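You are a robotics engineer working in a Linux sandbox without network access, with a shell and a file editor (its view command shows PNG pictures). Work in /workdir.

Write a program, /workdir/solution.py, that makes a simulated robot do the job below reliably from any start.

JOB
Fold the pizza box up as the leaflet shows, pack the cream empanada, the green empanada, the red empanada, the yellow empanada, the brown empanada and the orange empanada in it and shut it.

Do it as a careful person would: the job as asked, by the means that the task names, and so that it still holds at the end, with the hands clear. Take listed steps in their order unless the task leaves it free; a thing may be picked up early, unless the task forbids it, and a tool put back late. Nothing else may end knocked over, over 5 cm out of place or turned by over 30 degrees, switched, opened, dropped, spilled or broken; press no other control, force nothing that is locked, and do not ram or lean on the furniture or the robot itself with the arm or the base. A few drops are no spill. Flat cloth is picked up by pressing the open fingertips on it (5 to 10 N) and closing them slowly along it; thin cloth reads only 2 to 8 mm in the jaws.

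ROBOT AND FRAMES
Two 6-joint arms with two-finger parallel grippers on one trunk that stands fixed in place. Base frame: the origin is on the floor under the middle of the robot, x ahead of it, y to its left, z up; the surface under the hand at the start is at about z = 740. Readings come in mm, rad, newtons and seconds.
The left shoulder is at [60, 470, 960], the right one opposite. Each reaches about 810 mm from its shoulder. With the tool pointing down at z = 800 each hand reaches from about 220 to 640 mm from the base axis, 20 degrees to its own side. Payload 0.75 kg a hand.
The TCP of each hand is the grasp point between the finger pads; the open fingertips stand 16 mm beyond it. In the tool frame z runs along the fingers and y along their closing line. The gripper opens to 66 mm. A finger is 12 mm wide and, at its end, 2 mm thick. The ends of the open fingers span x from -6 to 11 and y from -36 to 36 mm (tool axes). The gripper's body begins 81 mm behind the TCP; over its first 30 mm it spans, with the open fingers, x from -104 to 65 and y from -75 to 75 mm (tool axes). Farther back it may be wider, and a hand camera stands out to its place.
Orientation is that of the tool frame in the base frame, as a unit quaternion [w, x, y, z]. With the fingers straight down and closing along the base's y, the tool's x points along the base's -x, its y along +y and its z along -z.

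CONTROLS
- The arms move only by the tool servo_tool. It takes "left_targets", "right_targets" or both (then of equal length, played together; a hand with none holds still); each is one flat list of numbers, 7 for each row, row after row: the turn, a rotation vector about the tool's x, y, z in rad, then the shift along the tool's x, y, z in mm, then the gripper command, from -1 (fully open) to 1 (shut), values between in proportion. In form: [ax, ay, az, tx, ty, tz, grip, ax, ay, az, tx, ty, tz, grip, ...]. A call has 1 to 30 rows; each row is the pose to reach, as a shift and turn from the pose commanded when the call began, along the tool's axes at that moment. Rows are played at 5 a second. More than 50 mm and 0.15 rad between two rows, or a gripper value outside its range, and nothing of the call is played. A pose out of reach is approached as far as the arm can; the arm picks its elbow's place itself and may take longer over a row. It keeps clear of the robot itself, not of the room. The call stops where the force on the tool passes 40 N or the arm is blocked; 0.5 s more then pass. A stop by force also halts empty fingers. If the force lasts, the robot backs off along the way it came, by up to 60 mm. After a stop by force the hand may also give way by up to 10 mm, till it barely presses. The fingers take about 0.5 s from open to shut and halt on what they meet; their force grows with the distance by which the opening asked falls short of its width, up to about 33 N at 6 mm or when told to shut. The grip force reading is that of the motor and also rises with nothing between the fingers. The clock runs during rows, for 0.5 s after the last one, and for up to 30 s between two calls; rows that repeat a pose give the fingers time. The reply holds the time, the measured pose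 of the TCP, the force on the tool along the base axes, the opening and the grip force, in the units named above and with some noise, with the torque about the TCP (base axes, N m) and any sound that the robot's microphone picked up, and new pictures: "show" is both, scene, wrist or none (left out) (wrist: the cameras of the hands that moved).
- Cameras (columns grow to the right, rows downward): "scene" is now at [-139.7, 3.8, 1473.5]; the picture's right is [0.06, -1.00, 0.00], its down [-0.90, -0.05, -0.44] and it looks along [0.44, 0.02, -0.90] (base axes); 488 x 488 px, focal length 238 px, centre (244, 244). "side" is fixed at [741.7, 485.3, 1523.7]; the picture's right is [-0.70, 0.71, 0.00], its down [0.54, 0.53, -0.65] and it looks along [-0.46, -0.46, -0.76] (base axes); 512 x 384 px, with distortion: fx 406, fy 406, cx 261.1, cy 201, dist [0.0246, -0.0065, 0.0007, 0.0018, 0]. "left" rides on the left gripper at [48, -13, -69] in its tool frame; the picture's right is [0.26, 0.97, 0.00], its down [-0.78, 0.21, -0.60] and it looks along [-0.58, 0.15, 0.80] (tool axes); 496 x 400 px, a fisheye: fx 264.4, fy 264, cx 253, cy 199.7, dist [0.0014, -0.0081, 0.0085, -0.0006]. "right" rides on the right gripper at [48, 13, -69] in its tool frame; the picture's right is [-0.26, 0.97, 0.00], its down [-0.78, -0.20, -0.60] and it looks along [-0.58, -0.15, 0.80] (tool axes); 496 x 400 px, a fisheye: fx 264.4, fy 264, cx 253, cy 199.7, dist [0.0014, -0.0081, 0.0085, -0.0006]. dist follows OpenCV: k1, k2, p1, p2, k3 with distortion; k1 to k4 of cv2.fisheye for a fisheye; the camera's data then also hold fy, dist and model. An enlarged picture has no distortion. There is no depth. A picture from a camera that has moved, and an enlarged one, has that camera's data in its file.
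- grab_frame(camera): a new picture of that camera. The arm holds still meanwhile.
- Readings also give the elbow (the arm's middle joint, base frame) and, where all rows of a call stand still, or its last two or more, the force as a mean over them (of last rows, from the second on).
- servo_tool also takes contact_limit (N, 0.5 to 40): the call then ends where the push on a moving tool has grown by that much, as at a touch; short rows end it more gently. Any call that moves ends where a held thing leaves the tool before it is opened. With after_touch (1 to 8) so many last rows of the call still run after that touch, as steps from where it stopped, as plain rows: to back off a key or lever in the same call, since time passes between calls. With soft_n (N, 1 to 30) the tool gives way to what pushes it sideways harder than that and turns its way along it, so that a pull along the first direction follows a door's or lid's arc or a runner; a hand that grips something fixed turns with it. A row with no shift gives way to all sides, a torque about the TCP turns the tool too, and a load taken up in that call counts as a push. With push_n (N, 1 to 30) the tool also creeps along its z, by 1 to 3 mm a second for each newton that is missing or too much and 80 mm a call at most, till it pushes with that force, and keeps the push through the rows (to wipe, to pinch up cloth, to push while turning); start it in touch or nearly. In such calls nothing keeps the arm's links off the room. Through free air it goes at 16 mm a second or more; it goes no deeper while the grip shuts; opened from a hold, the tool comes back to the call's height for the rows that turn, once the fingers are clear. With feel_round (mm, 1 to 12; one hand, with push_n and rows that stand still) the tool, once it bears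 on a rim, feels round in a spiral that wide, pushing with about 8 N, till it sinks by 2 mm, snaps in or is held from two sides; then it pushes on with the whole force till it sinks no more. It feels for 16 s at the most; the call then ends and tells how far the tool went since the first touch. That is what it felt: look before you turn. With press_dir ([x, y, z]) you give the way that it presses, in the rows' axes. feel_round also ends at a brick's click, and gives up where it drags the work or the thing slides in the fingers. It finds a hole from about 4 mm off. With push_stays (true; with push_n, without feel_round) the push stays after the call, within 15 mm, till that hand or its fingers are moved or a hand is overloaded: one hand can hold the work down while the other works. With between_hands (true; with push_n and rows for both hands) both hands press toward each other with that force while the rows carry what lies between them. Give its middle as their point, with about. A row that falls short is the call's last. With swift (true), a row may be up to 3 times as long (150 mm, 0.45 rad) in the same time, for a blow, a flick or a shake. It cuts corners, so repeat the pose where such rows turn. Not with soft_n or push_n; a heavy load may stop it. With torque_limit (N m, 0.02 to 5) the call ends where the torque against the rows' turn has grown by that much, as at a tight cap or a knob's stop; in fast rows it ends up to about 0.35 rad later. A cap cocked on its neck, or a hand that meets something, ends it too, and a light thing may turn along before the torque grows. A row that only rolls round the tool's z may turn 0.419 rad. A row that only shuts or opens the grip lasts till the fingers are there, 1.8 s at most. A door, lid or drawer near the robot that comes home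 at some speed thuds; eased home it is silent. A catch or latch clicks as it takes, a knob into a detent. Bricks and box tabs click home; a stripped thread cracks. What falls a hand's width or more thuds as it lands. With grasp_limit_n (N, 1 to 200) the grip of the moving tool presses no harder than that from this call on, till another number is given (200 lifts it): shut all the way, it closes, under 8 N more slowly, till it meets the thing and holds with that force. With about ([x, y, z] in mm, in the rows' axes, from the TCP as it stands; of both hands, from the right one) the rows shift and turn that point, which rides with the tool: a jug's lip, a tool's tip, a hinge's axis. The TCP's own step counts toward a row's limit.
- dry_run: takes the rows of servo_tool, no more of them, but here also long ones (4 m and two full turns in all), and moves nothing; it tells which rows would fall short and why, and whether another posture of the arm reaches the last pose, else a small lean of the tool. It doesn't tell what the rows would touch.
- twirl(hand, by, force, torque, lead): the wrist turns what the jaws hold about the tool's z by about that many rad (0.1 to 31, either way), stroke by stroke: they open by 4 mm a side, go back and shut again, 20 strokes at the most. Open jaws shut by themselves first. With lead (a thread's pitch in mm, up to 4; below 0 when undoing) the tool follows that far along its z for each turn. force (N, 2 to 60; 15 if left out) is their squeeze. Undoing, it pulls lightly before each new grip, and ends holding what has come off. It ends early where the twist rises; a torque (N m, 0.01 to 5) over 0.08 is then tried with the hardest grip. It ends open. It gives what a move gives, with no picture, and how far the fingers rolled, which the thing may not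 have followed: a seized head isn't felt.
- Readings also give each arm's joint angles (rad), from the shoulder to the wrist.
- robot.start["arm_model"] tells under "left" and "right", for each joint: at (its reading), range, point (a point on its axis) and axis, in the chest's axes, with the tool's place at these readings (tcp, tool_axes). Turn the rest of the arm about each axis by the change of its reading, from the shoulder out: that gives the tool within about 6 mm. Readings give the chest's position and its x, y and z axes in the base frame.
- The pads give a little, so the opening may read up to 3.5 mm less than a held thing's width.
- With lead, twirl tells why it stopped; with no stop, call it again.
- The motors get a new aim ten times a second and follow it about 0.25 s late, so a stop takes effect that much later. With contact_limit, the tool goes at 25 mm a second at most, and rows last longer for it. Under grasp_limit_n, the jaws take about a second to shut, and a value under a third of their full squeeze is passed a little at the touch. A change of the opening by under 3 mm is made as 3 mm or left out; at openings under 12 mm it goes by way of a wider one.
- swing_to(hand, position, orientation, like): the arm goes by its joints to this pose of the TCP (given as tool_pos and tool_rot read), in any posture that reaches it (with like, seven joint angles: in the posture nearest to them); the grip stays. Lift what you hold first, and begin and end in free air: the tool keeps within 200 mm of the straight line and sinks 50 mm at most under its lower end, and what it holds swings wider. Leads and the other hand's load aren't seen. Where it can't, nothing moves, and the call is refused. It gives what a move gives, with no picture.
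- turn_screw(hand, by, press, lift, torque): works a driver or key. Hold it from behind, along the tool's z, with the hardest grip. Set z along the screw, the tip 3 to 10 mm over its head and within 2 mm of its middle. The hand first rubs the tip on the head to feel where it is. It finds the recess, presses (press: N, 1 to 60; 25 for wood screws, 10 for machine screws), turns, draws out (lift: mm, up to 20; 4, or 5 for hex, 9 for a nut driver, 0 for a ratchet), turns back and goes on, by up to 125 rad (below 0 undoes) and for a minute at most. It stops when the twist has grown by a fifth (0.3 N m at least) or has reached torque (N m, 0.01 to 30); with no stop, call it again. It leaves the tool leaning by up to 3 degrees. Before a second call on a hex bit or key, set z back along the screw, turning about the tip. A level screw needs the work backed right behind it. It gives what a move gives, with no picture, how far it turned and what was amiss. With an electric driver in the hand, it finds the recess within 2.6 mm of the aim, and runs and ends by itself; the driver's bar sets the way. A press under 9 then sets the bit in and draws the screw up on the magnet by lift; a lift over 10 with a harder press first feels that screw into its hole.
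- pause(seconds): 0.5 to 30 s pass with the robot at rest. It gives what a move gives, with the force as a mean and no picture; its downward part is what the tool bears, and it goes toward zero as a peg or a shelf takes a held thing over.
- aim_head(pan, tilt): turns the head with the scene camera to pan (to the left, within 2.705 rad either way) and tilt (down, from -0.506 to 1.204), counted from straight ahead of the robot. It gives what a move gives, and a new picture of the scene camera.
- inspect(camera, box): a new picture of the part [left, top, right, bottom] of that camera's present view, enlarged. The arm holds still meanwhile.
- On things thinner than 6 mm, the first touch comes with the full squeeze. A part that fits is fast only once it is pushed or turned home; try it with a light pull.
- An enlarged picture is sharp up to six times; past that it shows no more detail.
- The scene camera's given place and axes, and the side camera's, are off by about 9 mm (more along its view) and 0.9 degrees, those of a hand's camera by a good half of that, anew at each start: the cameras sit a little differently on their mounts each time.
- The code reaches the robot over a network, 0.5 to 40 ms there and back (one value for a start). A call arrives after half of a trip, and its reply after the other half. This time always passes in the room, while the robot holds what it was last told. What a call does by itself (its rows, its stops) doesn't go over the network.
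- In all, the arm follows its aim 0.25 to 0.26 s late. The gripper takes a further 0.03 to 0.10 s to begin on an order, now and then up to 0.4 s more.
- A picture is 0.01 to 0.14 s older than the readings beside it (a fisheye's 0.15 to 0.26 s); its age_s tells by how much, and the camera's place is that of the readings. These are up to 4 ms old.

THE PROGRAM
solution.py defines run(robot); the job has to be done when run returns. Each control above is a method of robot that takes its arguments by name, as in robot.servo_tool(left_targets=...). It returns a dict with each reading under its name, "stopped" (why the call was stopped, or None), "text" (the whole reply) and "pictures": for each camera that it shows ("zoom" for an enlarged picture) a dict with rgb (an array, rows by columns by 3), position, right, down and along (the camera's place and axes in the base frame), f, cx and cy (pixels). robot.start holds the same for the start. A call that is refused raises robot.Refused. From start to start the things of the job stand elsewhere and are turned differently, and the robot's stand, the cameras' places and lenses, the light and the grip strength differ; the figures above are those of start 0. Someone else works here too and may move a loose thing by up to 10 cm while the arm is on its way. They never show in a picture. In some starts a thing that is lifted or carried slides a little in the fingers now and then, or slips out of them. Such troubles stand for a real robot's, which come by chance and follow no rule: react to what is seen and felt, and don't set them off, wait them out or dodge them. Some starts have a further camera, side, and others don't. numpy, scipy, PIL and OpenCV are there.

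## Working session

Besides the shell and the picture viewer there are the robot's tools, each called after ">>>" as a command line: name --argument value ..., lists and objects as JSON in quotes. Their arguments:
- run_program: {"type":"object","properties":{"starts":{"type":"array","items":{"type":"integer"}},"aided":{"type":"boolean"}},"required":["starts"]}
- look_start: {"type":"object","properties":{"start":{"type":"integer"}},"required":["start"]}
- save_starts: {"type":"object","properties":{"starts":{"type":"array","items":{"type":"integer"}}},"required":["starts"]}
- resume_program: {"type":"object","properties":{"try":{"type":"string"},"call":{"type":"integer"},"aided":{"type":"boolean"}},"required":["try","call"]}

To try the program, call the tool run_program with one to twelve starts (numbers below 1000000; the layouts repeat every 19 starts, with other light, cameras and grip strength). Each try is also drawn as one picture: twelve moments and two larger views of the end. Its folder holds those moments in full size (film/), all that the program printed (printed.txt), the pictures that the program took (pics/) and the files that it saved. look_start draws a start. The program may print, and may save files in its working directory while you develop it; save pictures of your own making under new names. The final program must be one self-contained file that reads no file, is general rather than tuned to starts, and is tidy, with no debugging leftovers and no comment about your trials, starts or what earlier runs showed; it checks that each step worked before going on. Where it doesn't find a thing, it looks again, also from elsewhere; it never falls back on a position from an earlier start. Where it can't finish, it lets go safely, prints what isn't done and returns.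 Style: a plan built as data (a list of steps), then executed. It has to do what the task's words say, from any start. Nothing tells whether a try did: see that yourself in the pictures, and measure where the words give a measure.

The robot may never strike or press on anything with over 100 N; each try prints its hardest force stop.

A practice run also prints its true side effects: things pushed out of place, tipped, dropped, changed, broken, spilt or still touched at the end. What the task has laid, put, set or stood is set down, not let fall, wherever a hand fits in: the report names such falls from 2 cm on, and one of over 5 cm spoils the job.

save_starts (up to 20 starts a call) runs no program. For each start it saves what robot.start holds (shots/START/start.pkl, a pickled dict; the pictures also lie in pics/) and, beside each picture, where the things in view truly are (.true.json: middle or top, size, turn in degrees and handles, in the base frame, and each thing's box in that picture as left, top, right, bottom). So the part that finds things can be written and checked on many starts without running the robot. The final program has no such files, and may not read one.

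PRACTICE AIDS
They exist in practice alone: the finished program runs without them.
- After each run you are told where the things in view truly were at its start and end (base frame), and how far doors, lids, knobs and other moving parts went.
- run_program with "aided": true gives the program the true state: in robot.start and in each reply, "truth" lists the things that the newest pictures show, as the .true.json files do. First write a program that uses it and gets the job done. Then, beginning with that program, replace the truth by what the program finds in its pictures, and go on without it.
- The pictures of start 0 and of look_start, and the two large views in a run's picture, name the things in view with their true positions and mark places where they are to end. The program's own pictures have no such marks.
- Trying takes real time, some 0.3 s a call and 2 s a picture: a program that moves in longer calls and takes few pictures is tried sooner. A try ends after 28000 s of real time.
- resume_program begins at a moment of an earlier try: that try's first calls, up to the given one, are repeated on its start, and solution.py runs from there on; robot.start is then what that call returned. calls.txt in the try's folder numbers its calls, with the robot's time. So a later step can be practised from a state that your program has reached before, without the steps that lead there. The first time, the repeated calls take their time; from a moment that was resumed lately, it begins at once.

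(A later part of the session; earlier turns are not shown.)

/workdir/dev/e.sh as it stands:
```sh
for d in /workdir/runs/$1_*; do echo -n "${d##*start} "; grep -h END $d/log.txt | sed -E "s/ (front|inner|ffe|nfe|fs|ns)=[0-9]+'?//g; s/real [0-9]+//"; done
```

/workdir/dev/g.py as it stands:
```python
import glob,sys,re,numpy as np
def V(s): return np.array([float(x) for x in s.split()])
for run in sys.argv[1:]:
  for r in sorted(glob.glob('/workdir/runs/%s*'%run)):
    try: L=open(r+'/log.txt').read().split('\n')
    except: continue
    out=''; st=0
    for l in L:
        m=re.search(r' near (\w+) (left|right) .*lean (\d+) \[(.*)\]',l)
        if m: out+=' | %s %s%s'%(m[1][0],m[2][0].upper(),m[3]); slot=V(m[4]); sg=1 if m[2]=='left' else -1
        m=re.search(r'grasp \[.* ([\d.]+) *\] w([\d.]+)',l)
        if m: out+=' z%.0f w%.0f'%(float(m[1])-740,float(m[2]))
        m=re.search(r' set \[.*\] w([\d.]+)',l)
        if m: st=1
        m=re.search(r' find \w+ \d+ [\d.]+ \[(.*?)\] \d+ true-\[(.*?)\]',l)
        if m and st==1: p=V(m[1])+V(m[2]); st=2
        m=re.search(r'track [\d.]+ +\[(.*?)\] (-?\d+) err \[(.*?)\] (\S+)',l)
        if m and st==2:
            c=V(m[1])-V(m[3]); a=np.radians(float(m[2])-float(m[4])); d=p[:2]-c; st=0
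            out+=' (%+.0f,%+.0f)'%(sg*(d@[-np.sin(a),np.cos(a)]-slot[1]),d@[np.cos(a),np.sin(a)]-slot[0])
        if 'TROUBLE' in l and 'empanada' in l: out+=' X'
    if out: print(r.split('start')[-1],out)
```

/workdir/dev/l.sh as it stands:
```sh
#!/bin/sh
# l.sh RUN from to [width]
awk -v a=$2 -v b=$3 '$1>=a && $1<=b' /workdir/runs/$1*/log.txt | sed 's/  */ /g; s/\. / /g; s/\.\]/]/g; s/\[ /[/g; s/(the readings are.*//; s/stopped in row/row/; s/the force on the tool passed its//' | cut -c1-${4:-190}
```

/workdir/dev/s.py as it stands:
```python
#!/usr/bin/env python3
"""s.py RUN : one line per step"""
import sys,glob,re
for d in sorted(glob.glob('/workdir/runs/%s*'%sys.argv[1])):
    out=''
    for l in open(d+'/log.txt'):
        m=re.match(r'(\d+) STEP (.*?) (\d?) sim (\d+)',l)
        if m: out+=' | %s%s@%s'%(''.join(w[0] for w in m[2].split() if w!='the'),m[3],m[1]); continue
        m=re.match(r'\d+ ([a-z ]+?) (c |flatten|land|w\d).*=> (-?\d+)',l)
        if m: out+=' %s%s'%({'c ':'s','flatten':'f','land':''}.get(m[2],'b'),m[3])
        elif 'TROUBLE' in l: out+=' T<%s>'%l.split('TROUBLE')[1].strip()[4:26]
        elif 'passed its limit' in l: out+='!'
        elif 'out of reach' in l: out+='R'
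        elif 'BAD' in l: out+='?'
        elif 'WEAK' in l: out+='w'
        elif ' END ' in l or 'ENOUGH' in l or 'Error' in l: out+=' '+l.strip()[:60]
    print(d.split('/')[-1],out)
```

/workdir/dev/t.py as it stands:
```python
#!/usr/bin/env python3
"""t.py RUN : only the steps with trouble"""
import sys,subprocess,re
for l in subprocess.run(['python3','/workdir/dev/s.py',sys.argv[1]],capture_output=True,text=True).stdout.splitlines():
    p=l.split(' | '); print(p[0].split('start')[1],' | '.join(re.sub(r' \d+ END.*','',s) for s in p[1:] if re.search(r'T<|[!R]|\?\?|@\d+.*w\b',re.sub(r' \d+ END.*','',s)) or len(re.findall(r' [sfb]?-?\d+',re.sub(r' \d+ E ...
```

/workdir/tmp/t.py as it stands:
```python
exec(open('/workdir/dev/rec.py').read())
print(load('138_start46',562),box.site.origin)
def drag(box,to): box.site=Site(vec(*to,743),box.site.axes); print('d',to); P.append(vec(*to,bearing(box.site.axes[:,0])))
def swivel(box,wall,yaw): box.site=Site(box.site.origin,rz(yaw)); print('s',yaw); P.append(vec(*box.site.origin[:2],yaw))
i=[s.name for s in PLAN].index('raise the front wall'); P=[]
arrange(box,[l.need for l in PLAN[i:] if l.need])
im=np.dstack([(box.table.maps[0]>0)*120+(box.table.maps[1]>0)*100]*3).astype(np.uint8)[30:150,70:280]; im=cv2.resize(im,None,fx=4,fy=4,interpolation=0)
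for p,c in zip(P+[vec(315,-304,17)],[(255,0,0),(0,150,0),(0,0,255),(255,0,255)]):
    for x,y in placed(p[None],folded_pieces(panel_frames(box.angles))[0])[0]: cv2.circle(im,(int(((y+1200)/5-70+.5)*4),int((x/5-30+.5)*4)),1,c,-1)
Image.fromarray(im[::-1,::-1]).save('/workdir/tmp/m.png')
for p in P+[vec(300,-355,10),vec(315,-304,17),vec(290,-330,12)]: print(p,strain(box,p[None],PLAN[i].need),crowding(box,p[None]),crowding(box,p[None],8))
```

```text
truly, at the end (base frame, mm): pizza box middle [343.0, -74.0, 741.0], turned -178.0 degrees; empanada middle [397.0, -127.0, 753.0], turned -86.0 degrees; pizza box inside top [343.0, -75.0, 743.0], turned -178.0 degrees; empanada middle [295.0, -125.0, 753.0], turned -92.0 degrees; empanada middle [345.0, -126.0, 753.0], turned -88.0 degrees; empanada middle [390.0, -29.0, 753.0], turned -88.0 degrees; empanada middle [343.0, -32.0, 753.0], turned -87.0 degrees; empanada middle [292.0, -34.0, 753.0], turned 91.0 degrees; baking sheet middle [488.0, 174.0, 744.0], turned -147.0 degrees; right succulent trough middle [635.0, 585.0, 798.0], turned -90.0 degrees; pizza box wall top middle [338.0, 30.0, 790.0], turned to 85.6 degrees (shut 90.0, open 0.0)
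truly, parts that move: pizza box right front ear turns from 90 (shut) to 0 (open) degrees: 0 at the start, -19.7 to 144.9 on the way, 89.6 at the end; pizza box right side turns from 90 (shut) to 0 (open) degrees: 0 at the start, -0.1 to 142.6 on the way, 91.6 at the end; pizza box front wall turns from 90 (shut) to 0 (open) degrees: -0 at the start, -10.1 to 90.9 on the way, 89.4 at the end; pizza box wall top turns from 90 (shut) to 0 (open) degrees: 0 at the start, 0 to 86.6 on the way, 85.6 at the end; pizza box inner wall turns from 90 (shut) to 0 (open) degrees: 0 at the start, 0 to 130.9 on the way, 93.6 at the end; pizza box right back ear turns from 90 (shut) to 0 (open) degrees: 0 at the start, -17.9 to 172 on the way, 89.5 at the end; pizza box back wall turns from 90 (shut) to 0 (open) degrees: -0 at the start, -6.9 to 90.6 on the way, 87.5 at the end; pizza box left front ear turns from 90 (shut) to 0 (open) degrees: -0 at the start, -46.1 to 142.6 on the way, 89.6 at the end
1 troubles

start 159: the program ran to its end; ended at 1747 s after 1199 calls; force stops 0; side effects: none; picture: runs/161_start159/film.png
truly, at the start (base frame, mm): pizza box middle [482.0, -236.0, 741.0], turned -160.0 degrees; empanada middle [377.0, 183.0, 754.0], turned -141.0 degrees; pizza box inside top [483.0, -237.0, 743.0], turned -160.0 degrees; empanada middle [458.0, 239.0, 754.0], turned -151.0 degrees; empanada middle [421.0, 119.0, 754.0], turned -148.0 degrees; empanada middle [503.0, 175.0, 754.0], turned -138.0 degrees; empanada middle [466.0, 55.0, 754.0], turned -140.0 degrees; empanada middle [547.0, 111.0, 754.0], turned -149.0 degrees; baking sheet middle [461.0, 148.0, 744.0], turned -145.0 degrees; pizza box right front ear middle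 [318.0, -155.0, 741.0], turned to -0.0 degrees (shut 90.0, open 0.0); pizza box inner wall middle [418.0, -62.0, 741.0], turned to 0.0 degrees (shut 90.0, open 0.0); pizza box wall top middle [427.0, -87.0, 741.0], turned to 0.0 degrees (shut 90.0, open 0.0); pizza box front wall middle [437.0, -113.0, 741.0], turned to -0.0 degrees (shut 90.0, open 0.0); pizza box right side middle [364.0, -279.0, 741.0], turned to 0.0 degrees (shut 90.0, open 0.0); pizza box left front ear middle [554.0, -68.0, 741.0], turned to -0.0 degrees (shut 90.0, open 0.0)
truly, at the end (base frame, mm): pizza box middle [335.0, -122.0, 741.0], turned -176.0 degrees; empanada middle [388.0, -163.0, 753.0], turned -80.0 degrees; pizza box inside top [335.0, -124.0, 743.0], turned -176.0 degrees; empanada middle [291.0, -176.0, 753.0], turned -84.0 degrees; empanada middle [340.0, -166.0, 753.0], turned -86.0 degrees; empanada middle [385.0, -71.0, 753.0], turned 96.0 degrees; empanada middle [336.0, -76.0, 753.0], turned 94.0 degrees; empanada middle [281.0, -90.0, 753.0], turned 96.0 degrees; baking sheet middle [462.0, 158.0, 744.0], turned -147.0 degrees
truly, parts that move: pizza box right front ear turns from 90 (shut) to 0 (open) degrees: -0 at the start, -49.1 to 145.5 on the way, 89.6 at the end; pizza box inner wall turns from 90 (shut) to 0 (open) degrees: 0 at the start, 0 to 136.1 on the way, 100.2 at the end; pizza box wall top turns from 90 (shut) to 0 (open) degrees: 0 at the start, -0.6 to 80.9 on the way, 78.8 at the end; pizza box front wall turns from 90 (shut) to 0 (open) degrees: -0 at the start, -6.8 to 90.6 on the way, 89.5 at the end; pizza box right side turns from 90 (shut) to 0 (open) degrees: 0 at the start, -0.1 to 152.8 on the way, 90.2 at the end; pizza box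 left front ear turns from 90 (shut) to 0 (open) degrees: -0 at the start, -27.9 to 136 on the way, 89.6 at the end; pizza box right lid wing turns from 90 (shut) to 0 (open) degrees: 0 at the start, 0 to 155 on the way, 90 at the end; pizza box right back ear turns from 90 (shut) to 0 (open) degrees: 0 at the start, -49.3 to 172 on the way, 89.4 at the end
0 troubles

start 160: the program ran to its end; ended at 1884 s after 1289 calls; force stops 1, the hardest at 40 N; side effects: none; picture: runs/161_start160/film.png
truly, at the start (base frame, mm): pizza box middle [410.0, -341.0, 742.0], turned 173.0 degrees; empanada middle [356.0, 41.0, 756.0], turned -160.0 degrees; pizza box inside top [410.0, -343.0, 743.0], turned 173.0 degrees; empanada middle [451.0, 69.0, 755.0], turned -170.0 degrees; empanada middle [378.0, -34.0, 756.0], turned -167.0 degrees; empanada middle [473.0, -6.0, 756.0], turned -157.0 degrees; empanada middle [400.0, -109.0, 757.0], turned -159.0 degrees; empanada middle [494.0, -81.0, 757.0], turned -168.0 degrees; pizza box front wall middle [426.0, -211.0, 742.0], turned to 0.0 degrees (shut 90.0, open 0.0); right succulent trough middle [585.0, 485.0, 798.0], turned -90.0 degrees; pizza box wall top middle [429.0, -184.0, 742.0], turned to -0.0 degrees (shut 90.0, open 0.0); pizza box right front ear middle [301.0, -195.0, 742.0], turned to -0.0 degrees (shut 90.0, open 0.0); pizza box right side middle [285.0, -326.0, 742.0], turned to 0.0 degrees (shut 90.0, open 0.0); pizza box inner wall middle [432.0, -157.0, 742.0], turned to -0.0 degrees (shut 90.0, open 0.0); pizza box left front ear middle [550.0, -224.0, 742.0], turned to -0.0 degrees (shut 90.0, open 0.0); pizza box left side middle [535.0, -356.0, 742.0], turned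 to -0.0 degrees (shut 90.0, open 0.0)
truly, at the end (base frame, mm): pizza box middle [328.0, -250.0, 741.0], turned -176.0 degrees; empanada middle [380.0, -297.0, 753.0], turned -86.0 degrees; pizza box inside top [328.0, -252.0, 743.0], turned -176.0 degrees; empanada middle [276.0, -303.0, 753.0], turned -94.0 degrees; empanada middle [331.0, -303.0, 753.0], turned 97.0 degrees; empanada middle [377.0, -206.0, 753.0], turned -84.0 degrees; empanada middle [325.0, -213.0, 753.0], turned 95.0 degrees; empanada middle [275.0, -213.0, 753.0], turned -87.0 degrees; right succulent trough middle [585.0, 485.0, 798.0], turned -90.0 degrees; pizza box back wall middle [336.0, -357.0, 766.0], turned to 87.5 degrees (shut 90.0, open 0.0); pizza box right back ear middle [261.0, -358.0, 766.0], turned to 89.5 degrees (shut 90.0, open 0.0); pizza box left back ear middle [410.0, -348.0, 766.0], turned to 89.4 degrees (shut 90.0, open 0.0); pizza box lid middle [329.0, -257.0, 786.0], turned to 94.4 degrees (shut 90.0, open 0.0)
truly, parts that move: pizza box front wall turns from 90 (shut) to 0 (open) degrees: 0 at the start, -9.3 to 90.6 on the way, 89.5 at the end; pizza box wall top turns from 90 (shut) to 0 (open) degrees: -0 at the start, -0.2 to 83.7 on the way, 80.5 at the end; pizza box right front ear turns from 90 (shut) to 0 (open) degrees: -0 at the start, -29.4 to 127.1 on the way, 89.6 at the end; pizza box right side turns from 90 (shut) to 0 (open) degrees: 0 at the start, -0.1 to 148.2 on the way, 89.6 at the end; pizza box inner wall turns from 90 (shut) to 0 (open) degrees: -0 at the start, -0 to 132.8 on the way, 98.5 at the end; pizza box left front ear turns from 90 (shut) to 0 (open) degrees: -0 at the start, -32.5 to 129.9 on the way, 89.6 at the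 end; pizza box left side turns from 90 (shut) to 0 (open) degrees: -0 at the start, -0 to 149.4 on the way, 89.5 at the end; pizza box back wall turns from 90 (shut) to 0 (open) degrees: 0 at the start, -1.6 to 90.6 on the way, 87.5 at the end
1 troubles

start 163: the program ran to its end; ended at 1542 s after 1062 calls; force stops 0; side effects: none; picture: runs/161_start163/film.png
truly, at the start (base frame, mm): pizza box middle [366.0, -149.0, 741.0], turned 178.0 degrees; empanada middle [599.0, 167.0, 754.0], turned 46.0 degrees; pizza box inside top [366.0, -151.0, 743.0], turned 178.0 degrees; empanada middle [526.0, 101.0, 754.0], turned 36.0 degrees; empanada middle [547.0, 225.0, 754.0], turned 39.0 degrees; empanada middle [473.0, 159.0, 754.0], turned 49.0 degrees; empanada middle [495.0, 283.0, 754.0], turned 47.0 degrees; empanada middle [422.0, 218.0, 754.0], turned 38.0 degrees; baking sheet middle [511.0, 191.0, 744.0], turned 42.0 degrees; pizza box right front ear middle [246.0, -12.0, 741.0], turned to -0.0 degrees (shut 90.0, open 0.0); pizza box front wall middle [372.0, -19.0, 741.0], turned to -0.0 degrees (shut 90.0, open 0.0); pizza box wall top middle [373.0, 9.0, 741.0], turned to 0.0 degrees (shut 90.0, open 0.0); pizza box right side middle [240.0, -144.0, 741.0], turned to 0.0 degrees (shut 90.0, open 0.0); pizza box inner wall middle [374.0, 35.0, 741.0], turned to 0.0 degrees (shut 90.0, open 0.0); right succulent trough middle [485.0, 635.0, 798.0], turned -90.0 degrees; pizza box left front ear middle [497.0, -23.0, 741.0], turned to -0.0 degrees (shut 90.0, open 0.0)
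truly, at the end (base frame, mm): pizza box middle [344.0, -74.0, 741.0], turned -174.0 degrees; empanada middle [405.0, -120.0, 753.0], turned -70.0 degrees; pizza box inside top [344.0, -76.0, 743.0], turned -174.0 degrees; empanada middle [300.0, -128.0, 753.0], turned -74.0 degrees; empanada middle [354.0, -122.0, 753.0], turned 96.0 degrees; empanada middle [394.0, -27.0, 753.0], turned 97.0 degrees; empanada middle [338.0, -30.0, 753.0], turned 95.0 degrees; empanada middle [292.0, -39.0, 753.0], turned 95.0 degrees; right succulent trough middle [485.0, 635.0, 798.0], turned -90.0 degrees; baking sheet middle [515.0, 194.0, 744.0], turned 44.0 degrees; pizza box wall top middle [334.0, 29.0, 790.0], turned to 87.7 degrees (shut 90.0, open 0.0)
truly, parts that move: pizza box right front ear turns from 90 (shut) to 0 (open) degrees: -0 at the start, -24.3 to 144.9 on the way, 89.6 at the end; pizza box front wall turns from 90 (shut) to 0 (open) degrees: -0 at the start, -7.2 to 90.8 on the way, 89.4 at the end; pizza box wall top turns from 90 (shut) to 0 (open) degrees: 0 at the start, -0.3 to 89.2 on the way, 87.7 at the end; pizza box right side turns from 90 (shut) to 0 (open) degrees: 0 at the start, -0.1 to 144.7 on the way, 91.2 at the end; pizza box inner wall turns from 90 (shut) to 0 (open) degrees: 0 at the start, 0 to 132.3 on the way, 91.5 at the end; pizza box left front ear turns from 90 (shut) to 0 (open) degrees: -0 at the start, -50.6 to 137.2 on the way, 89.6 at the end; pizza box left side turns from 90 (shut) to 0 (open) degrees: 0 at the start, -0.1 to 154.7 on the way, 89.6 at the end; pizza box lid flap turns from 90 (shut) to 0 (open) degrees: 0 at the start, 0 to 117.7 on the way, 85.3 at the end
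0 troubles

start 164: the program ran to its end; ended at 1724 s after 1170 calls; force stops 2, the hardest at 44 N; side effects: none; picture: runs/161_start164/film.png
truly, at the start (base frame, mm): pizza box middle [453.0, -266.0, 741.0], turned 166.0 degrees; empanada middle [552.0, 11.0, 754.0], turned -8.0 degrees; pizza box inside top [453.0, -268.0, 743.0], turned 166.0 degrees; empanada middle [455.0, 31.0, 754.0], turned -18.0 degrees; empanada middle [568.0, 88.0, 754.0], turned -15.0 degrees; empanada middle [471.0, 108.0, 754.0], turned -5.0 degrees; empanada middle [584.0, 164.0, 754.0], turned -7.0 degrees; empanada middle [487.0, 184.0, 754.0], turned -16.0 degrees; pizza box right side middle [331.0, -236.0, 741.0], turned to 0.0 degrees (shut 90.0, open 0.0); pizza box right front ear middle [363.0, -108.0, 741.0], turned to -0.0 degrees (shut 90.0, open 0.0); baking sheet middle [519.0, 96.0, 744.0], turned -12.0 degrees; pizza box front wall middle [485.0, -139.0, 741.0], turned to -0.0 degrees (shut 90.0, open 0.0); pizza box wall top middle [491.0, -113.0, 741.0], turned to 0.0 degrees (shut 90.0, open 0.0); pizza box right back ear middle [300.0, -362.0, 741.0], turned to 0.0 degrees (shut 90.0, open 0.0); pizza box inner wall middle [498.0, -87.0, 741.0], turned to 0.0 degrees (shut 90.0, open 0.0); pizza box back wall middle [422.0, -393.0, 741.0], turned to -0.0 degrees (shut 90.0, open 0.0)
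truly, at the end (base frame, mm): pizza box middle [324.0, -155.0, 741.0], turned -171.0 degrees; empanada middle [381.0, -198.0, 753.0], turned -76.0 degrees; pizza box inside top [324.0, -157.0, 743.0], turned -171.0 degrees; empanada middle [284.0, -203.0, 753.0], turned 80.0 degrees; empanada middle [333.0, -202.0, 753.0], turned -80.0 degrees; empanada middle [371.0, -105.0, 753.0], turned -81.0 degrees; empanada middle [317.0, -113.0, 753.0], turned -82.0 degrees; empanada middle [268.0, -123.0, 753.0], turned -82.0 degrees; right succulent trough middle [635.0, 585.0, 798.0], turned -90.0 degrees; pizza box right back ear middle [266.0, -268.0, 766.0], turned to 89.8 degrees (shut 90.0, open 0.0)
truly, parts that move: pizza box right side turns from 90 (shut) to 0 (open) degrees: 0 at the start, -0.1 to 148.5 on the way, 89.5 at the end; pizza box right front ear turns from 90 (shut) to 0 (open) degrees: -0 at the start, -29.8 to 145.4 on the way, 89.6 at the end; pizza box front wall turns from 90 (shut) to 0 (open) degrees: -0 at the start, -7.8 to 90.6 on the way, 89.4 at the end; pizza box wall top turns from 90 (shut) to 0 (open) degrees: 0 at the start, -0.1 to 85.4 on the way, 84.3 at the end; pizza box right back ear turns from 90 (shut) to 0 (open) degrees: 0 at the start, -29.8 to 172 on the way, 89.8 at the end; pizza box inner wall turns from 90 (shut) to 0 (open) degrees: 0 at the start, 0 to 129.3 on the way, 94.8 at the end; pizza box back wall turns from 90 (shut) to 0 (open) degrees: -0 at the start, -6.4 to 90.6 on the way, 87.6 at the end; pizza box left side turns from 90 (shut) to 0 (open) degrees: 0 at the start, -0.1 to 146 on the way, 89.5 at the end
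1 troubles

start 168: the program ran to its end; ended at 1786 s after 1264 calls; force stops 3, the hardest at 48 N; side effects: none; picture: runs/161_start168/film.png
truly, at the start (base frame, mm): pizza box middle [378.0, -296.0, 741.0], turned 151.0 degrees; empanada middle [421.0, 47.0, 754.0], turned 6.0 degrees; pizza box inside top [377.0, -298.0, 743.0], turned 151.0 degrees; empanada middle [323.0, 44.0, 754.0], turned -4.0 degrees; empanada middle [419.0, 125.0, 754.0], turned -1.0 degrees; empanada middle [320.0, 122.0, 754.0], turned 9.0 degrees; empanada middle [416.0, 203.0, 754.0], turned 7.0 degrees; empanada middle [318.0, 200.0, 754.0], turned -2.0 degrees; pizza box right front ear middle [332.0, -120.0, 741.0], turned to -0.0 degrees (shut 90.0, open 0.0); baking sheet middle [370.0, 122.0, 744.0], turned 2.0 degrees; pizza box right side middle [268.0, -236.0, 741.0], turned to 0.0 degrees (shut 90.0, open 0.0); pizza box front wall middle [441.0, -182.0, 741.0], turned to -0.0 degrees (shut 90.0, open 0.0); pizza box wall top middle [454.0, -158.0, 741.0], turned to 0.0 degrees (shut 90.0, open 0.0); pizza box inner wall middle [467.0, -134.0, 741.0], turned to 0.0 degrees (shut 90.0, open 0.0); pizza box right back ear middle [206.0, -350.0, 741.0], turned to 0.0 degrees (shut 90.0, open 0.0); pizza box left front ear middle [552.0, -241.0, 741.0], turned to -0.0 degrees (shut 90.0, open 0.0)
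truly, at the end (base frame, mm): pizza box middle [340.0, -132.0, 741.0], turned -178.0 degrees; empanada middle [390.0, -183.0, 753.0], turned 92.0 degrees; pizza box inside top [340.0, -134.0, 743.0], turned -178.0 degrees; empanada middle [292.0, -184.0, 753.0], turned -89.0 degrees; empanada middle [342.0, -180.0, 753.0], turned 93.0 degrees; empanada middle [393.0, -98.0, 753.0], turned 89.0 degrees; empanada middle [340.0, -93.0, 753.0], turned -87.0 degrees; empanada middle [290.0, -94.0, 753.0], turned 96.0 degrees; right succulent trough middle [535.0, 635.0, 798.0], turned -90.0 degrees; baking sheet middle [370.0, 121.0, 744.0], turned 2.0 degrees
truly, parts that move: pizza box right front ear turns from 90 (shut) to 0 (open) degrees: -0 at the start, -27.6 to 138.9 on the way, 89.6 at the end; pizza box right side turns from 90 (shut) to 0 (open) degrees: 0 at the start, 0 to 146 on the way, 89.6 at the end; pizza box front wall turns from 90 (shut) to 0 (open) degrees: -0 at the start, -6 to 91.4 on the way, 89.5 at the end; pizza box wall top turns from 90 (shut) to 0 (open) degrees: 0 at the start, 0 to 84.2 on the way, 83.6 at the end; pizza box inner wall turns from 90 (shut) to 0 (open) degrees: 0 at the start, 0 to 128.3 on the way, 95.8 at the end; pizza box right back ear turns from 90 (shut) to 0 (open) degrees: 0 at the start, -27.2 to 172 on the way, 89.4 at the end; pizza box left front ear turns from 90 (shut) to 0 (open) degrees: -0 at the start, -24.3 to 134.2 on the way, 89.6 at the end; pizza box left lid wing turns from 90 (shut) to 0 (open) degrees: 0 at the start, 0 to 156.2 on the way, 90.2 at the end
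0 troubles

start 170: the program ran to its end; ended at 1773 s after 1224 calls; force stops 1, the hardest at 48 N; side effects: none; picture: runs/161_start170/film.png
truly, at the start (base frame, mm): pizza box middle [383.0, -314.0, 741.0], turned 170.0 degrees; empanada middle [460.0, 176.0, 754.0], turned 134.0 degrees; pizza box inside top [383.0, -316.0, 743.0], turned 170.0 degrees; empanada middle [524.0, 101.0, 754.0], turned 124.0 degrees; empanada middle [401.0, 126.0, 754.0], turned 127.0 degrees; empanada middle [465.0, 50.0, 754.0], turned 137.0 degrees; empanada middle [341.0, 75.0, 754.0], turned 135.0 degrees; empanada middle [405.0, 0.0, 754.0], turned 126.0 degrees; pizza box front wall middle [405.0, -185.0, 741.0], turned to -0.0 degrees (shut 90.0, open 0.0); pizza box wall top middle [410.0, -158.0, 741.0], turned to 0.0 degrees (shut 90.0, open 0.0); pizza box inner wall middle [414.0, -132.0, 741.0], turned to 0.0 degrees (shut 90.0, open 0.0); pizza box right front ear middle [282.0, -162.0, 741.0], turned to -0.0 degrees (shut 90.0, open 0.0); pizza box left front ear middle [529.0, -205.0, 741.0], turned to -0.0 degrees (shut 90.0, open 0.0); pizza box right side middle [259.0, -293.0, 741.0], turned to 0.0 degrees (shut 90.0, open 0.0); baking sheet middle [434.0, 89.0, 744.0], turned 130.0 degrees; pizza box left side middle [507.0, -336.0, 741.0], turned to 0.0 degrees (shut 90.0, open 0.0)
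truly, at the end (base frame, mm): pizza box middle [326.0, -196.0, 741.0], turned -175.0 degrees; empanada middle [381.0, -243.0, 753.0], turned 95.0 degrees; pizza box inside top [326.0, -197.0, 743.0], turned -175.0 degrees; empanada middle [280.0, -250.0, 753.0], turned 93.0 degrees; empanada middle [328.0, -249.0, 753.0], turned 97.0 degrees; empanada middle [377.0, -155.0, 753.0], turned 97.0 degrees; empanada middle [319.0, -157.0, 753.0], turned 94.0 degrees; empanada middle [273.0, -158.0, 753.0], turned 96.0 degrees; right succulent trough middle [485.0, 535.0, 798.0], turned -90.0 degrees; pizza box right back ear middle [261.0, -305.0, 766.0], turned to 89.5 degrees (shut 90.0, open 0.0); pizza box back wall middle [335.0, -303.0, 766.0], turned to 87.5 degrees (shut 90.0, open 0.0); baking sheet middle [434.0, 91.0, 744.0], turned 130.0 degrees; pizza box left back ear middle [409.0, -292.0, 766.0], turned to 89.4 degrees (shut 90.0, open 0.0)
truly, parts that move: pizza box front wall turns from 90 (shut) to 0 (open) degrees: -0 at the start, -5 to 91.6 on the way, 89.5 at the end; pizza box wall top turns from 90 (shut) to 0 (open) degrees: 0 at the start, 0 to 89.7 on the way, 82.4 at the end; pizza box inner wall turns from 90 (shut) to 0 (open) degrees: 0 at the start, 0 to 126.6 on the way, 96.9 at the end; pizza box right front ear turns from 90 (shut) to 0 (open) degrees: -0 at the start, -27.8 to 145 on the way, 89.6 at the end; pizza box left front ear turns from 90 (shut) to 0 (open) degrees: -0 at the start, -30.7 to 135.4 on the way, 89.6 at the end; pizza box right side turns from 90 (shut) to 0 (open) degrees: 0 at the start, -0.1 to 147.9 on the way, 89.6 at the end; pizza box left side turns from 90 (shut) to 0 (open) degrees: 0 at the start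, 0 to 148.9 on the way, 89.6 at the end; pizza box lid turns from 90 (shut) to 0 (open) degrees: 0 at the start, -3.9 to 94.4 on the way, 94.4 at the end
0 troubles

start 161: the program ran to its end; ended at 1545 s after 1058 calls; force stops 0; side effects: none; picture: runs/161_start161/film.png
truly, at the start (base frame, mm): pizza box middle [360.0, -299.0, 741.0], turned -151.0 degrees; empanada middle [499.0, 275.0, 754.0], turned 100.0 degrees; pizza box inside top [361.0, -300.0, 743.0], turned -151.0 degrees; empanada middle [509.0, 177.0, 754.0], turned 90.0 degrees; empanada middle [421.0, 267.0, 754.0], turned 93.0 degrees; empanada middle [431.0, 168.0, 754.0], turned 103.0 degrees; empanada middle [344.0, 258.0, 754.0], turned 101.0 degrees; empanada middle [354.0, 160.0, 754.0], turned 92.0 degrees; baking sheet middle [428.0, 218.0, 744.0], turned 96.0 degrees; pizza box inner wall middle [269.0, -137.0, 741.0], turned to 0.0 degrees (shut 90.0, open 0.0); pizza box wall top middle [283.0, -161.0, 741.0], turned to 0.0 degrees (shut 90.0, open 0.0); pizza box front wall middle [296.0, -185.0, 741.0], turned to -0.0 degrees (shut 90.0, open 0.0); pizza box left front ear middle [405.0, -122.0, 741.0], turned to -0.0 degrees (shut 90.0, open 0.0); pizza box right front ear middle [186.0, -245.0, 741.0], turned to -0.0 degrees (shut 90.0, open 0.0); pizza box left side middle [470.0, -237.0, 741.0], turned to 0.0 degrees (shut 90.0, open 0.0); pizza box right side middle [251.0, -360.0, 741.0], turned to 0.0 degrees (shut 90.0, open 0.0)
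truly, at the end (base frame, mm): pizza box middle [357.0, -58.0, 741.0], turned 180.0 degrees; empanada middle [411.0, -110.0, 753.0], turned 90.0 degrees; pizza box inside top [357.0, -60.0, 743.0], turned 180.0 degrees; empanada middle [305.0, -104.0, 753.0], turned 90.0 degrees; empanada middle [356.0, -111.0, 753.0], turned -90.0 degrees; empanada middle [408.0, -10.0, 753.0], turned 91.0 degrees; empanada middle [356.0, -16.0, 753.0], turned 91.0 degrees; empanada middle [306.0, -11.0, 753.0], turned 90.0 degrees; baking sheet middle [428.0, 217.0, 744.0], turned 96.0 degrees; right succulent trough middle [535.0, 635.0, 798.0], turned -90.0 degrees; pizza box wall top middle [358.0, 45.0, 790.0], turned to 82.0 degrees (shut 90.0, open 0.0); pizza box front wall middle [358.0, 48.0, 766.0], turned to 89.5 degrees (shut 90.0, open 0.0); pizza box right front ear middle [286.0, 46.0, 765.0], turned to 89.6 degrees (shut 90.0, open 0.0); pizza box inner wall middle [358.0, 41.0, 767.0], turned to 97.4 degrees (shut 90.0, open 0.0); pizza box lid flap middle [358.0, 37.0, 763.0], turned to 84.9 degrees (shut 90.0, open 0.0)
truly, parts that move: pizza box inner wall turns from 90 (shut) to 0 (open) degrees: 0 at the start, 0 to 124.4 on the way, 97.4 at the end; pizza box wall top turns from 90 (shut) to 0 (open) degrees: 0 at the start, 0 to 82.7 on the way, 82 at the end; pizza box front wall turns from 90 (shut) to 0 (open) degrees: -0 at the start, -8.9 to 90.6 on the way, 89.5 at the end; pizza box left front ear turns from 90 (shut) to 0 (open) degrees: -0 at the start, -51.4 to 134.7 on the way, 89.6 at the end; pizza box right front ear turns from 90 (shut) to 0 (open) degrees: -0 at the start, -29.6 to 147.6 on the way, 89.6 at the end; pizza box left side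 turns from 90 (shut) to 0 (open) degrees: 0 at the start, -0.1 to 152.7 on the way, 89.6 at the end; pizza box right side turns from 90 (shut) to 0 (open) degrees: 0 at the start, -0.1 to 147.1 on the way, 91.3 at the end; pizza box right lid wing turns from 90 (shut) to 0 (open) degrees: 0 at the start, 0 to 155 on the way, 90.4 at the end
0 troubles

start 166: the program ran to its end; ended at 1742 s after 1208 calls; force stops 3, the hardest at 41 N; side effects: none; picture: runs/161_start166/film.png
truly, at the start (base frame, mm): pizza box middle [379.0, -256.0, 742.0], turned 167.0 degrees; empanada middle [325.0, 106.0, 756.0], turned -159.0 degrees; pizza box inside top [379.0, -258.0, 743.0], turned 167.0 degrees; empanada middle [419.0, 134.0, 755.0], turned -169.0 degrees; empanada middle [347.0, 31.0, 757.0], turned -166.0 degrees; empanada middle [442.0, 59.0, 756.0], turned -156.0 degrees; empanada middle [369.0, -44.0, 757.0], turned -158.0 degrees; empanada middle [464.0, -16.0, 757.0], turned -167.0 degrees; pizza box right side middle [257.0, -227.0, 742.0], turned to 0.0 degrees (shut 90.0, open 0.0); pizza box front wall middle [409.0, -129.0, 742.0], turned to 0.0 degrees (shut 90.0, open 0.0); baking sheet middle [394.0, 46.0, 746.0], turned -163.0 degrees; pizza box wall top middle [416.0, -102.0, 742.0], turned to -0.0 degrees (shut 90.0, open 0.0); pizza box right front ear middle [288.0, -99.0, 742.0], turned to -0.0 degrees (shut 90.0, open 0.0); pizza box back wall middle [349.0, -384.0, 742.0], turned to 0.0 degrees (shut 90.0, open 0.0); pizza box left side middle [502.0, -285.0, 742.0], turned to -0.0 degrees (shut 90.0, open 0.0); pizza box inner wall middle [422.0, -76.0, 742.0], turned to -0.0 degrees (shut 90.0, open 0.0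)
truly, at the end (base frame, mm): pizza box middle [321.0, -231.0, 741.0], turned -178.0 degrees; empanada middle [372.0, -281.0, 753.0], turned -86.0 degrees; pizza box inside top [321.0, -233.0, 743.0], turned -178.0 degrees; empanada middle [267.0, -299.0, 753.0], turned -105.0 degrees; empanada middle [319.0, -276.0, 753.0], turned 93.0 degrees; empanada middle [368.0, -184.0, 753.0], turned -88.0 degrees; empanada middle [317.0, -188.0, 753.0], turned -87.0 degrees; empanada middle [268.0, -192.0, 753.0], turned -88.0 degrees; right succulent trough middle [585.0, 535.0, 798.0], turned -90.0 degrees; pizza box back wall middle [324.0, -339.0, 766.0], turned to 87.5 degrees (shut 90.0, open 0.0); pizza box right back ear middle [249.0, -337.0, 766.0], turned to 89.5 degrees (shut 90.0, open 0.0); pizza box left back ear middle [398.0, -333.0, 766.0], turned to 89.4 degrees (shut 90.0, open 0.0)
truly, parts that move: pizza box right side turns from 90 (shut) to 0 (open) degrees: 0 at the start, -0.1 to 144.7 on the way, 89.5 at the end; pizza box front wall turns from 90 (shut) to 0 (open) degrees: 0 at the start, -2.7 to 90.6 on the way, 89.5 at the end; pizza box wall top turns from 90 (shut) to 0 (open) degrees: -0 at the start, -0 to 83.6 on the way, 83.1 at the end; pizza box right front ear turns from 90 (shut) to 0 (open) degrees: -0 at the start, -24.3 to 144.3 on the way, 89.6 at the end; pizza box back wall turns from 90 (shut) to 0 (open) degrees: 0 at the start, -7 to 90.5 on the way, 87.5 at the end; pizza box left side turns from 90 (shut) to 0 (open) degrees: -0 at the start, -0.1 to 147.4 on the way, 89.5 at the end; pizza box inner wall turns from 90 (shut) to 0 (open) degrees: -0 at the start, -0 to 137.1 on the way, 97.3 at the end; pizza box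 right back ear turns from 90 (shut) to 0 (open) degrees: 0 at the start, -23.7 to 172 on the way, 89.5 at the end
3 troubles
```

```bash
cd /workdir; sh dev/e.sh 161; python3 dev/t.py 161; grep -h "Stopped" runs/161_*/printed.txt; python3 dev/g.py 161 | tail -30
```

```text
156 1096 END sim 1646  [364 -52 7 t0] fw=94 nw=89 flap=85 top=83 back=88 lid=94 fbe=89 nbe=89
157 1117 END sim 1655  [343 -74 2 t0] fw=102 nw=91 flap=85' top=86 back=88 lid=94 fbe=89 nbe=90
159 1199 END sim 1747  [335 -122 4 t0] fw=88 nw=90 flap=85' top=79' back=88 lid=94 fbe=89 nbe=89
160 1289 END sim 1884  [328 -250 4 t0] fw=92 nw=89 flap=85' top=80' back=88 lid=94 fbe=89 nbe=90
161 1058 END sim 1545  [357 -58 0 t0] fw=94 nw=90 flap=85 top=82 back=88 lid=94 fbe=89 nbe=90
163 1062 END sim 1542  [344 -74 6 t0] fw=92 nw=92 flap=85' top=88 back=88 lid=94 fbe=89 nbe=90
164 1170 END sim 1724  [324 -155 9 t0] fw=102 nw=102 flap=86' top=84' back=88 lid=94 fbe=90 nbe=90
165 1604 END sim 2359  [331 -180 4 t0] fw=91 nw=90 flap=85' top=80' back=88 lid=94 fbe=90 nbe=90
166 1208 END sim 1742  [321 -231 2 t0] fw=92 nw=92 flap=84' top=83' back=88 lid=94 fbe=89 nbe=90
168 1264 END sim 1786  [340 -132 2 t0] fw=90 nw=90 flap=85' top=84' back=88 lid=94 fbe=89 nbe=89
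169 1096 END sim 1610  [337 -75 4 t0] fw=91' nw=92' flap=85' top=81 back=88' lid=94' fbe=89' nbe=89'
170 1224 END sim 1773  [326 -196 5 t0] fw=91 nw=90 flap=85' top=82' back=88 lid=94 fbe=89 nbe=90
156  rfs@80 s30 f63 f75 f92 | rns@261 s30 f61 f79 f90 | tnfei@348R 75 | tnbei@370RR 65 | pre@896 T<red empanada has slipp>
157  rfs@92 s31 f63 f73 f87 | pye@955 T<yellow empanada is not>
159  rns@238 s27 f47 f64 f77 f89 | pre@1025R | sl@1138??
160  rfs@142 s31 f67! f87 | rns@321 s33 f65 f73 f87 | bbwu@798 T<back crease has not gi> | sl@1228????
161  rfs@78 s27 s30 f65 f88 | sl@995??
163  rfs@76 s26 s51 f80 f88 | tnbei@320R 67 | sl@996???
164  rfs@76 s26 s34!? f84 | rns@232 s30 f65 f75 f79 f86 | ciw@443! s18 | pye@1015 T<yellow empanada is not> | sl@1115??
165  lfbe@33ww s15 | rfs@146 s29! f77 f92 | rns@308 s32 f69 f76 f86 | tnbei@425RR 72 | fiwu@639 s23 s24 f62 f80 | bbwu@876 T<back crease has not gi> | sl@1543???
166  rns@274 s32! f60 f84 | rfw@555! T<hands press too hard a> | rfw1@592?! T<front wall does not st> | pge@994R | poe@1101 T<orange empanada is not> | sl@1150???
168  lfbe@19 s0 s1 s12 s26 | sns@296! s30 | rns@326 s30 f60!! f84 | tnfei@429R 70 | sl@1199???
169  rns@212 s30! f64 f79 f89 | sl@1015???
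170  rfs@104 s31! f62 f73 f86 | rns@259 s30 f64 f78 f87 | sl@1163???
156  | c L30 z10 w35 (+3,-1) | g L20 z10 w35 (-1,-1) | r L20 z15 w31 X | r L20 z6 w34 (+5,+2) | y L0 z4 w33 (+2,-3) | b L20 z5 w32 (-5,-0) | o L0 z4 w35 (+5,+4)
157  | c L30 z12 w35 (-8,-1) | g L20 z10 w35 (-1,+2) | r L20 z10 w35 (-5,-1) | y L0 X | y L0 z6 w34 (-2,-2) | b L0 z8 w34 (-2,+2) | o L30 z7 w35 (-1,+1)
159  | c L0 z9 w34 (+2,+4) | c R0 z3 w34 (-3,-2) | g L30 z11 w34 (-3,+4) | r R42 z6 w35 (-4,+2) | y L20 z8 w34 (+4,-4) | b L10 z7 w34 (+2,+4) | o L20 z7 w34 (-9,-1)
160  | c R20 z5 w34 (+1,-3) | g R42 z6 w37 (+1,+7) | r R0 z3 w35 (+6,-1) | y R30 z7 w35 (+3,+1) | b R0 z3 w34 (+6,-1) | o R20 z7 w35 (+2,+1)
161  | c L30 z8 w35 (-3,+3) | g L20 z7 w33 (+1,+2) | r L20 z10 w33 (-3,-0) | y L0 z6 w33 (+5,-2) | b L0 z6 w35 (-2,-3) | o L0 z6 w33 (+3,-2)
163  | c L30 z7 w38 (-3,+4) | g L20 z6 w36 (-2,+2) | r L20 z4 w34 (-0,+4) | y L0 z3 w34 (-2,+2) | b L0 z6 w34 (+0,-3) | o L0 z3 w34 (-4,+1)
164  | c L42 z7 w34 (-2,+1) | c R0 z3 w35 (+4,-3) | g R30 z5 w36 (-6,+4) | r L20 z6 w35 (-4,+3) | r R0 z5 w34 (-0,+1) | y L20 X | y L20 z6 w34 (-1,+3) | b L20 z6 w35 (-1,+0) | o L20 z6 w34 (-4,+1)
165  | c L30 z12 w35 (-6,+5) | c R0 z7 w35 (+9,-4) | g L30 z12 w35 (-9,+6) | g R0 z5 w35 (+6,-1) | r L30 z10 w35 (-11,+5) | r R0 z6 w35 (+2,-1) | y L30 z10 w35 (-9,+1) | b R20 z6 w35 (+1,-2) | o L42 z11 w37 (-6,+4)
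166  | c R30 z10 w34 (+4,-3) | g R42 | g R42 | g R42 z10 w34 (+16,-6) | r R0 z14 w34 (-4,-5) | y R30 z10 w34 (-1,-3) | b R0 z7 w34 (+1,-3) | o R10 X | o R10 z8 w34 (+3,-1)
168  | c R30 z8 w35 (+3,-3) | g R0 z6 w35 (+1,+2) | r L10 z12 w35 (-4,+1) | r R0 z6 w35 (-1,-0) | y L20 z15 w34 (-11,+2) | b L20 z8 w34 (-4,+1) | o L10 z11 w35 (-3,+1)
169  | c R42 z10 w35 (-4,+1) | g L20 z11 w35 (+6,+5) | r R42 z7 w35 (-1,-2) | y L30 z8 w36 (-3,+1) | b R42 z8 w37 (+2,+0) | o L20 | o L20 z6 w36 (-5,+3)
170  | c L30 z9 w34 (-2,+1) | c R0 z6 w35 (+4,+0) | g L30 z8 w35 (-6,+1) | g R0 z5 w35 (+3,+1) | r L30 z9 w35 (-6,+3) | r R0 z5 w34 (+5,-2) | y L30 z8 w35 (-7,+3) | b R21 z9 w35 (+3,-5) | o R10 z4 w34 (+1,+0)
```

```bash
cd /workdir; grep -n "STEP\|TROUBLE" runs/161_start165/log.txt | cut -c1-150; cat dev/q.sh
```

```text
1:2 STEP find the blank  sim 1 real 3 [342 -364 -17 t0]
10:33 STEP draw the blank clear of the sheet  sim 36 real 58 [342 -364 -17 t0]
11:33 STEP make room beside the sheet  sim 36 real 58 [342 -364 -17 t0]
12:33 STEP lift the far back ear  sim 36 real 58 [342 -364 -17 t0]
32:105 STEP start the far side  sim 133 real 241 [331 -522 -22 t0] fbe=15
44:146 STEP raise the far side  sim 190 real 340 [313 -528 -21 t0] fs=16 fbe=21
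72:238 STEP lift the near front ear  sim 345 real 638 [330 -538 -21 t0] fs=93 ffe=-37 fbe=-37
84:281 STEP start the near side  sim 411 real 772 [382 -277 -20 t0] fs=93 ffe=-33 nfe=14 fbe=-37
93:308 STEP raise the near side  sim 451 real 854 [389 -275 -18 t0] fs=93 ns=14 ffe=-28 nfe=19 fbe=-37
121:390 STEP turn the near front ear in  sim 584 real 1098 [401 -270 -6 t0] fs=92 ns=86 ffe=-28 nfe=-3 fbe=-37 nbe=-9
133:425 STEP turn the near back ear in  sim 634 real 1177 [373 -270 -7 t0] fs=92 ns=83 ffe=-28 nfe=76 fbe=-29 nbe=-9
165:525 STEP turn the far back ear in  sim 779 real 1419 [376 -248 -12 t0] fs=93 ns=76 ffe=-28 nfe=76 fbe=-29 nbe=72
177:557 STEP turn the far front ear in  sim 830 real 1498 [330 -282 -12 t0] fs=84 ns=76 ffe=-28 nfe=75 fbe=68 nbe=72
186:577 STEP crease the inner wall  sim 860 real 1548 [330 -288 -13 t0] fs=79 ns=76 ffe=72 nfe=75 fbe=68 nbe=72
203:639 STEP fold the inner wall up  sim 958 real 1713 [345 -299 3 t0] fs=82 ns=76 inner=21 ffe=71 nfe=75 fbe=67 nbe=72
227:718 STEP raise the front wall  sim 1086 real 1939 [336 -299 -5 t0] fs=82 ns=76 top=3 inner=78 ffe=71 nfe=76 fbe=67 nbe=71
239:764 STEP roll the front wall over  sim 1146 real 2038 [323 -244 -4 t0] fs=79 ns=76 front=32 top=2 inner=78 ffe=72 nfe=76 fbe=67 nbe=71
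260:825 STEP tuck the far back ear in  sim 1241 real 2237 [317 -236 -5 t0] fs=89 ns=89 front=90 top=81 inner=98 ffe=90 nfe=90 fbe=67 nbe=71
269:844 STEP tuck the near back ear in  sim 1270 real 2287 [328 -241 -5 t0] fs=89 ns=89 front=90 top=81 inner=98 ffe=90 nfe=90 fbe=87 nbe=71
281:876 STEP bend the back wall up  sim 1317 real 2363 [336 -216 -7 t0] fs=89 ns=89 front=90 top=81 inner=98 ffe=90 nfe=90 fbe=87 nbe=94
299:942 TROUBLE the back crease has not given
300:942 STEP bend the back wall up 1 sim 1412 real 2508 [342 -267 2 t0] fs=90 ns=89 front=90 top=81 inner=98 back=7 ffe=90 nfe=90 fbe=86 nbe=93
331:1056 STEP raise the back wall  sim 1558 real 2723 [341 -266 2 t0] fs=90 ns=89 front=90 top=81 inner=98 back=9 ffe=90 nfe=90 fbe=86 nbe=93
340:1077 STEP bend the far wing up  sim 1597 real 2791 [340 -267 2 t0] fs=90 ns=89 flap=15 front=90 top=81 inner=98 back=16 lid=14 ffe=90 nfe=90 fbe=8
358:1130 STEP fold the far wing in  sim 1671 real 2963 [394 -292 -12 t0] fs=92 ns=89 fw=55 flap=15 front=90 top=81 inner=98 back=14 lid=13 ffe=90 nfe=
370:1165 STEP bend the near wing up  sim 1727 real 3048 [403 -339 -14 t0] fs=92 ns=89 fw=92 flap=15 front=90 top=81 inner=98 back=13 lid=7 ffe=90 nfe=
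388:1218 STEP fold the near wing in  sim 1808 real 3167 [308 -386 19 t0] fs=92 ns=89 fw=92 nw=43 flap=15 front=90 top=81 inner=98 back=13 lid=9 ffe=90
400:1254 STEP fold the flap in  sim 1862 real 3249 [330 -401 19 t0] fs=92 ns=89 fw=92 nw=91 flap=15 front=90 top=81 inner=98 back=12 lid=6 ffe=90 nfe=
412:1281 STEP slide the box to the sheet  sim 1913 real 3324 [324 -411 1 t0] fs=92 ns=89 fw=92 nw=91 flap=56 front=90 top=81 inner=98 back=12 lid=8 ff
421:1309 STEP pack the cream empanada  sim 1957 real 3388 [333 -168 5 t0] fs=92 ns=89 fw=92 nw=91 flap=56 front=90 top=81 inner=98 back=13 lid=8 ffe=9
436:1360 STEP pack the green empanada  sim 2026 real 3481 [333 -168 5 t0] fs=92 ns=89 fw=92 nw=91 flap=56 front=90 top=81 inner=98 back=13 lid=8 ffe=9
451:1407 STEP pack the red empanada  sim 2093 real 3569 [333 -168 5 t0] fs=92 ns=89 fw=92 nw=91 flap=56 front=90 top=81 inner=98 back=13 lid=8 ffe=90 
466:1455 STEP pack the yellow empanada  sim 2160 real 3656 [333 -168 5 t0] fs=92 ns=89 fw=92 nw=91 flap=56 front=90 top=81 inner=98 back=13 lid=8 ffe=
475:1480 STEP pack the brown empanada  sim 2195 real 3703 [335 -168 4 t0] fs=91 ns=89 fw=92 nw=91 flap=56 front=90 top=81 inner=98 back=13 lid=8 ffe=9
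484:1506 STEP pack the orange empanada  sim 2233 real 3750 [335 -168 4 t0] fs=91 ns=89 fw=92 nw=91 flap=56 front=90 top=81 inner=98 back=13 lid=8 ffe=
493:1531 STEP count the empanadas  sim 2268 real 3795 [335 -168 4 t0] fs=91 ns=89 fw=92 nw=91 flap=56 front=90 top=81 inner=98 back=13 lid=8 ffe=90 nf
506:1543 STEP shut the lid  sim 2268 real 3817 [335 -168 4 t0] fs=91 ns=89 fw=92 nw=91 flap=56 front=90 top=81 inner=98 back=13 lid=8 ffe=90 nfe=90 fb
543:1599 STEP slide the sheet back  sim 2351 real 3963 [331 -180 4 t0] fs=91 ns=89 fw=92 nw=90 flap=85 front=90 top=80 inner=99 back=88 lid=94 ffe=90 
#!/bin/sh
sh /workdir/dev/l.sh $1 $2 $3 260 | grep -v -E "track 0\...? \[|look [a-z]* 0\...? \[" | sed -E "s/ sim [0-9]+ real [0-9]+//; s/ (fs|ns|ffe|nfe|fbe|nbe|top|front|inner)=[-0-9]+'?//g; s/ crowd 0.0//; s/STEP //; s/, approached as far as the arm can//; s/\(1 is at the shoulder\)//; s/; the commanded pose is now the measured one//; s/ t0\]/]/" | cut -c1-${4:-170}
```

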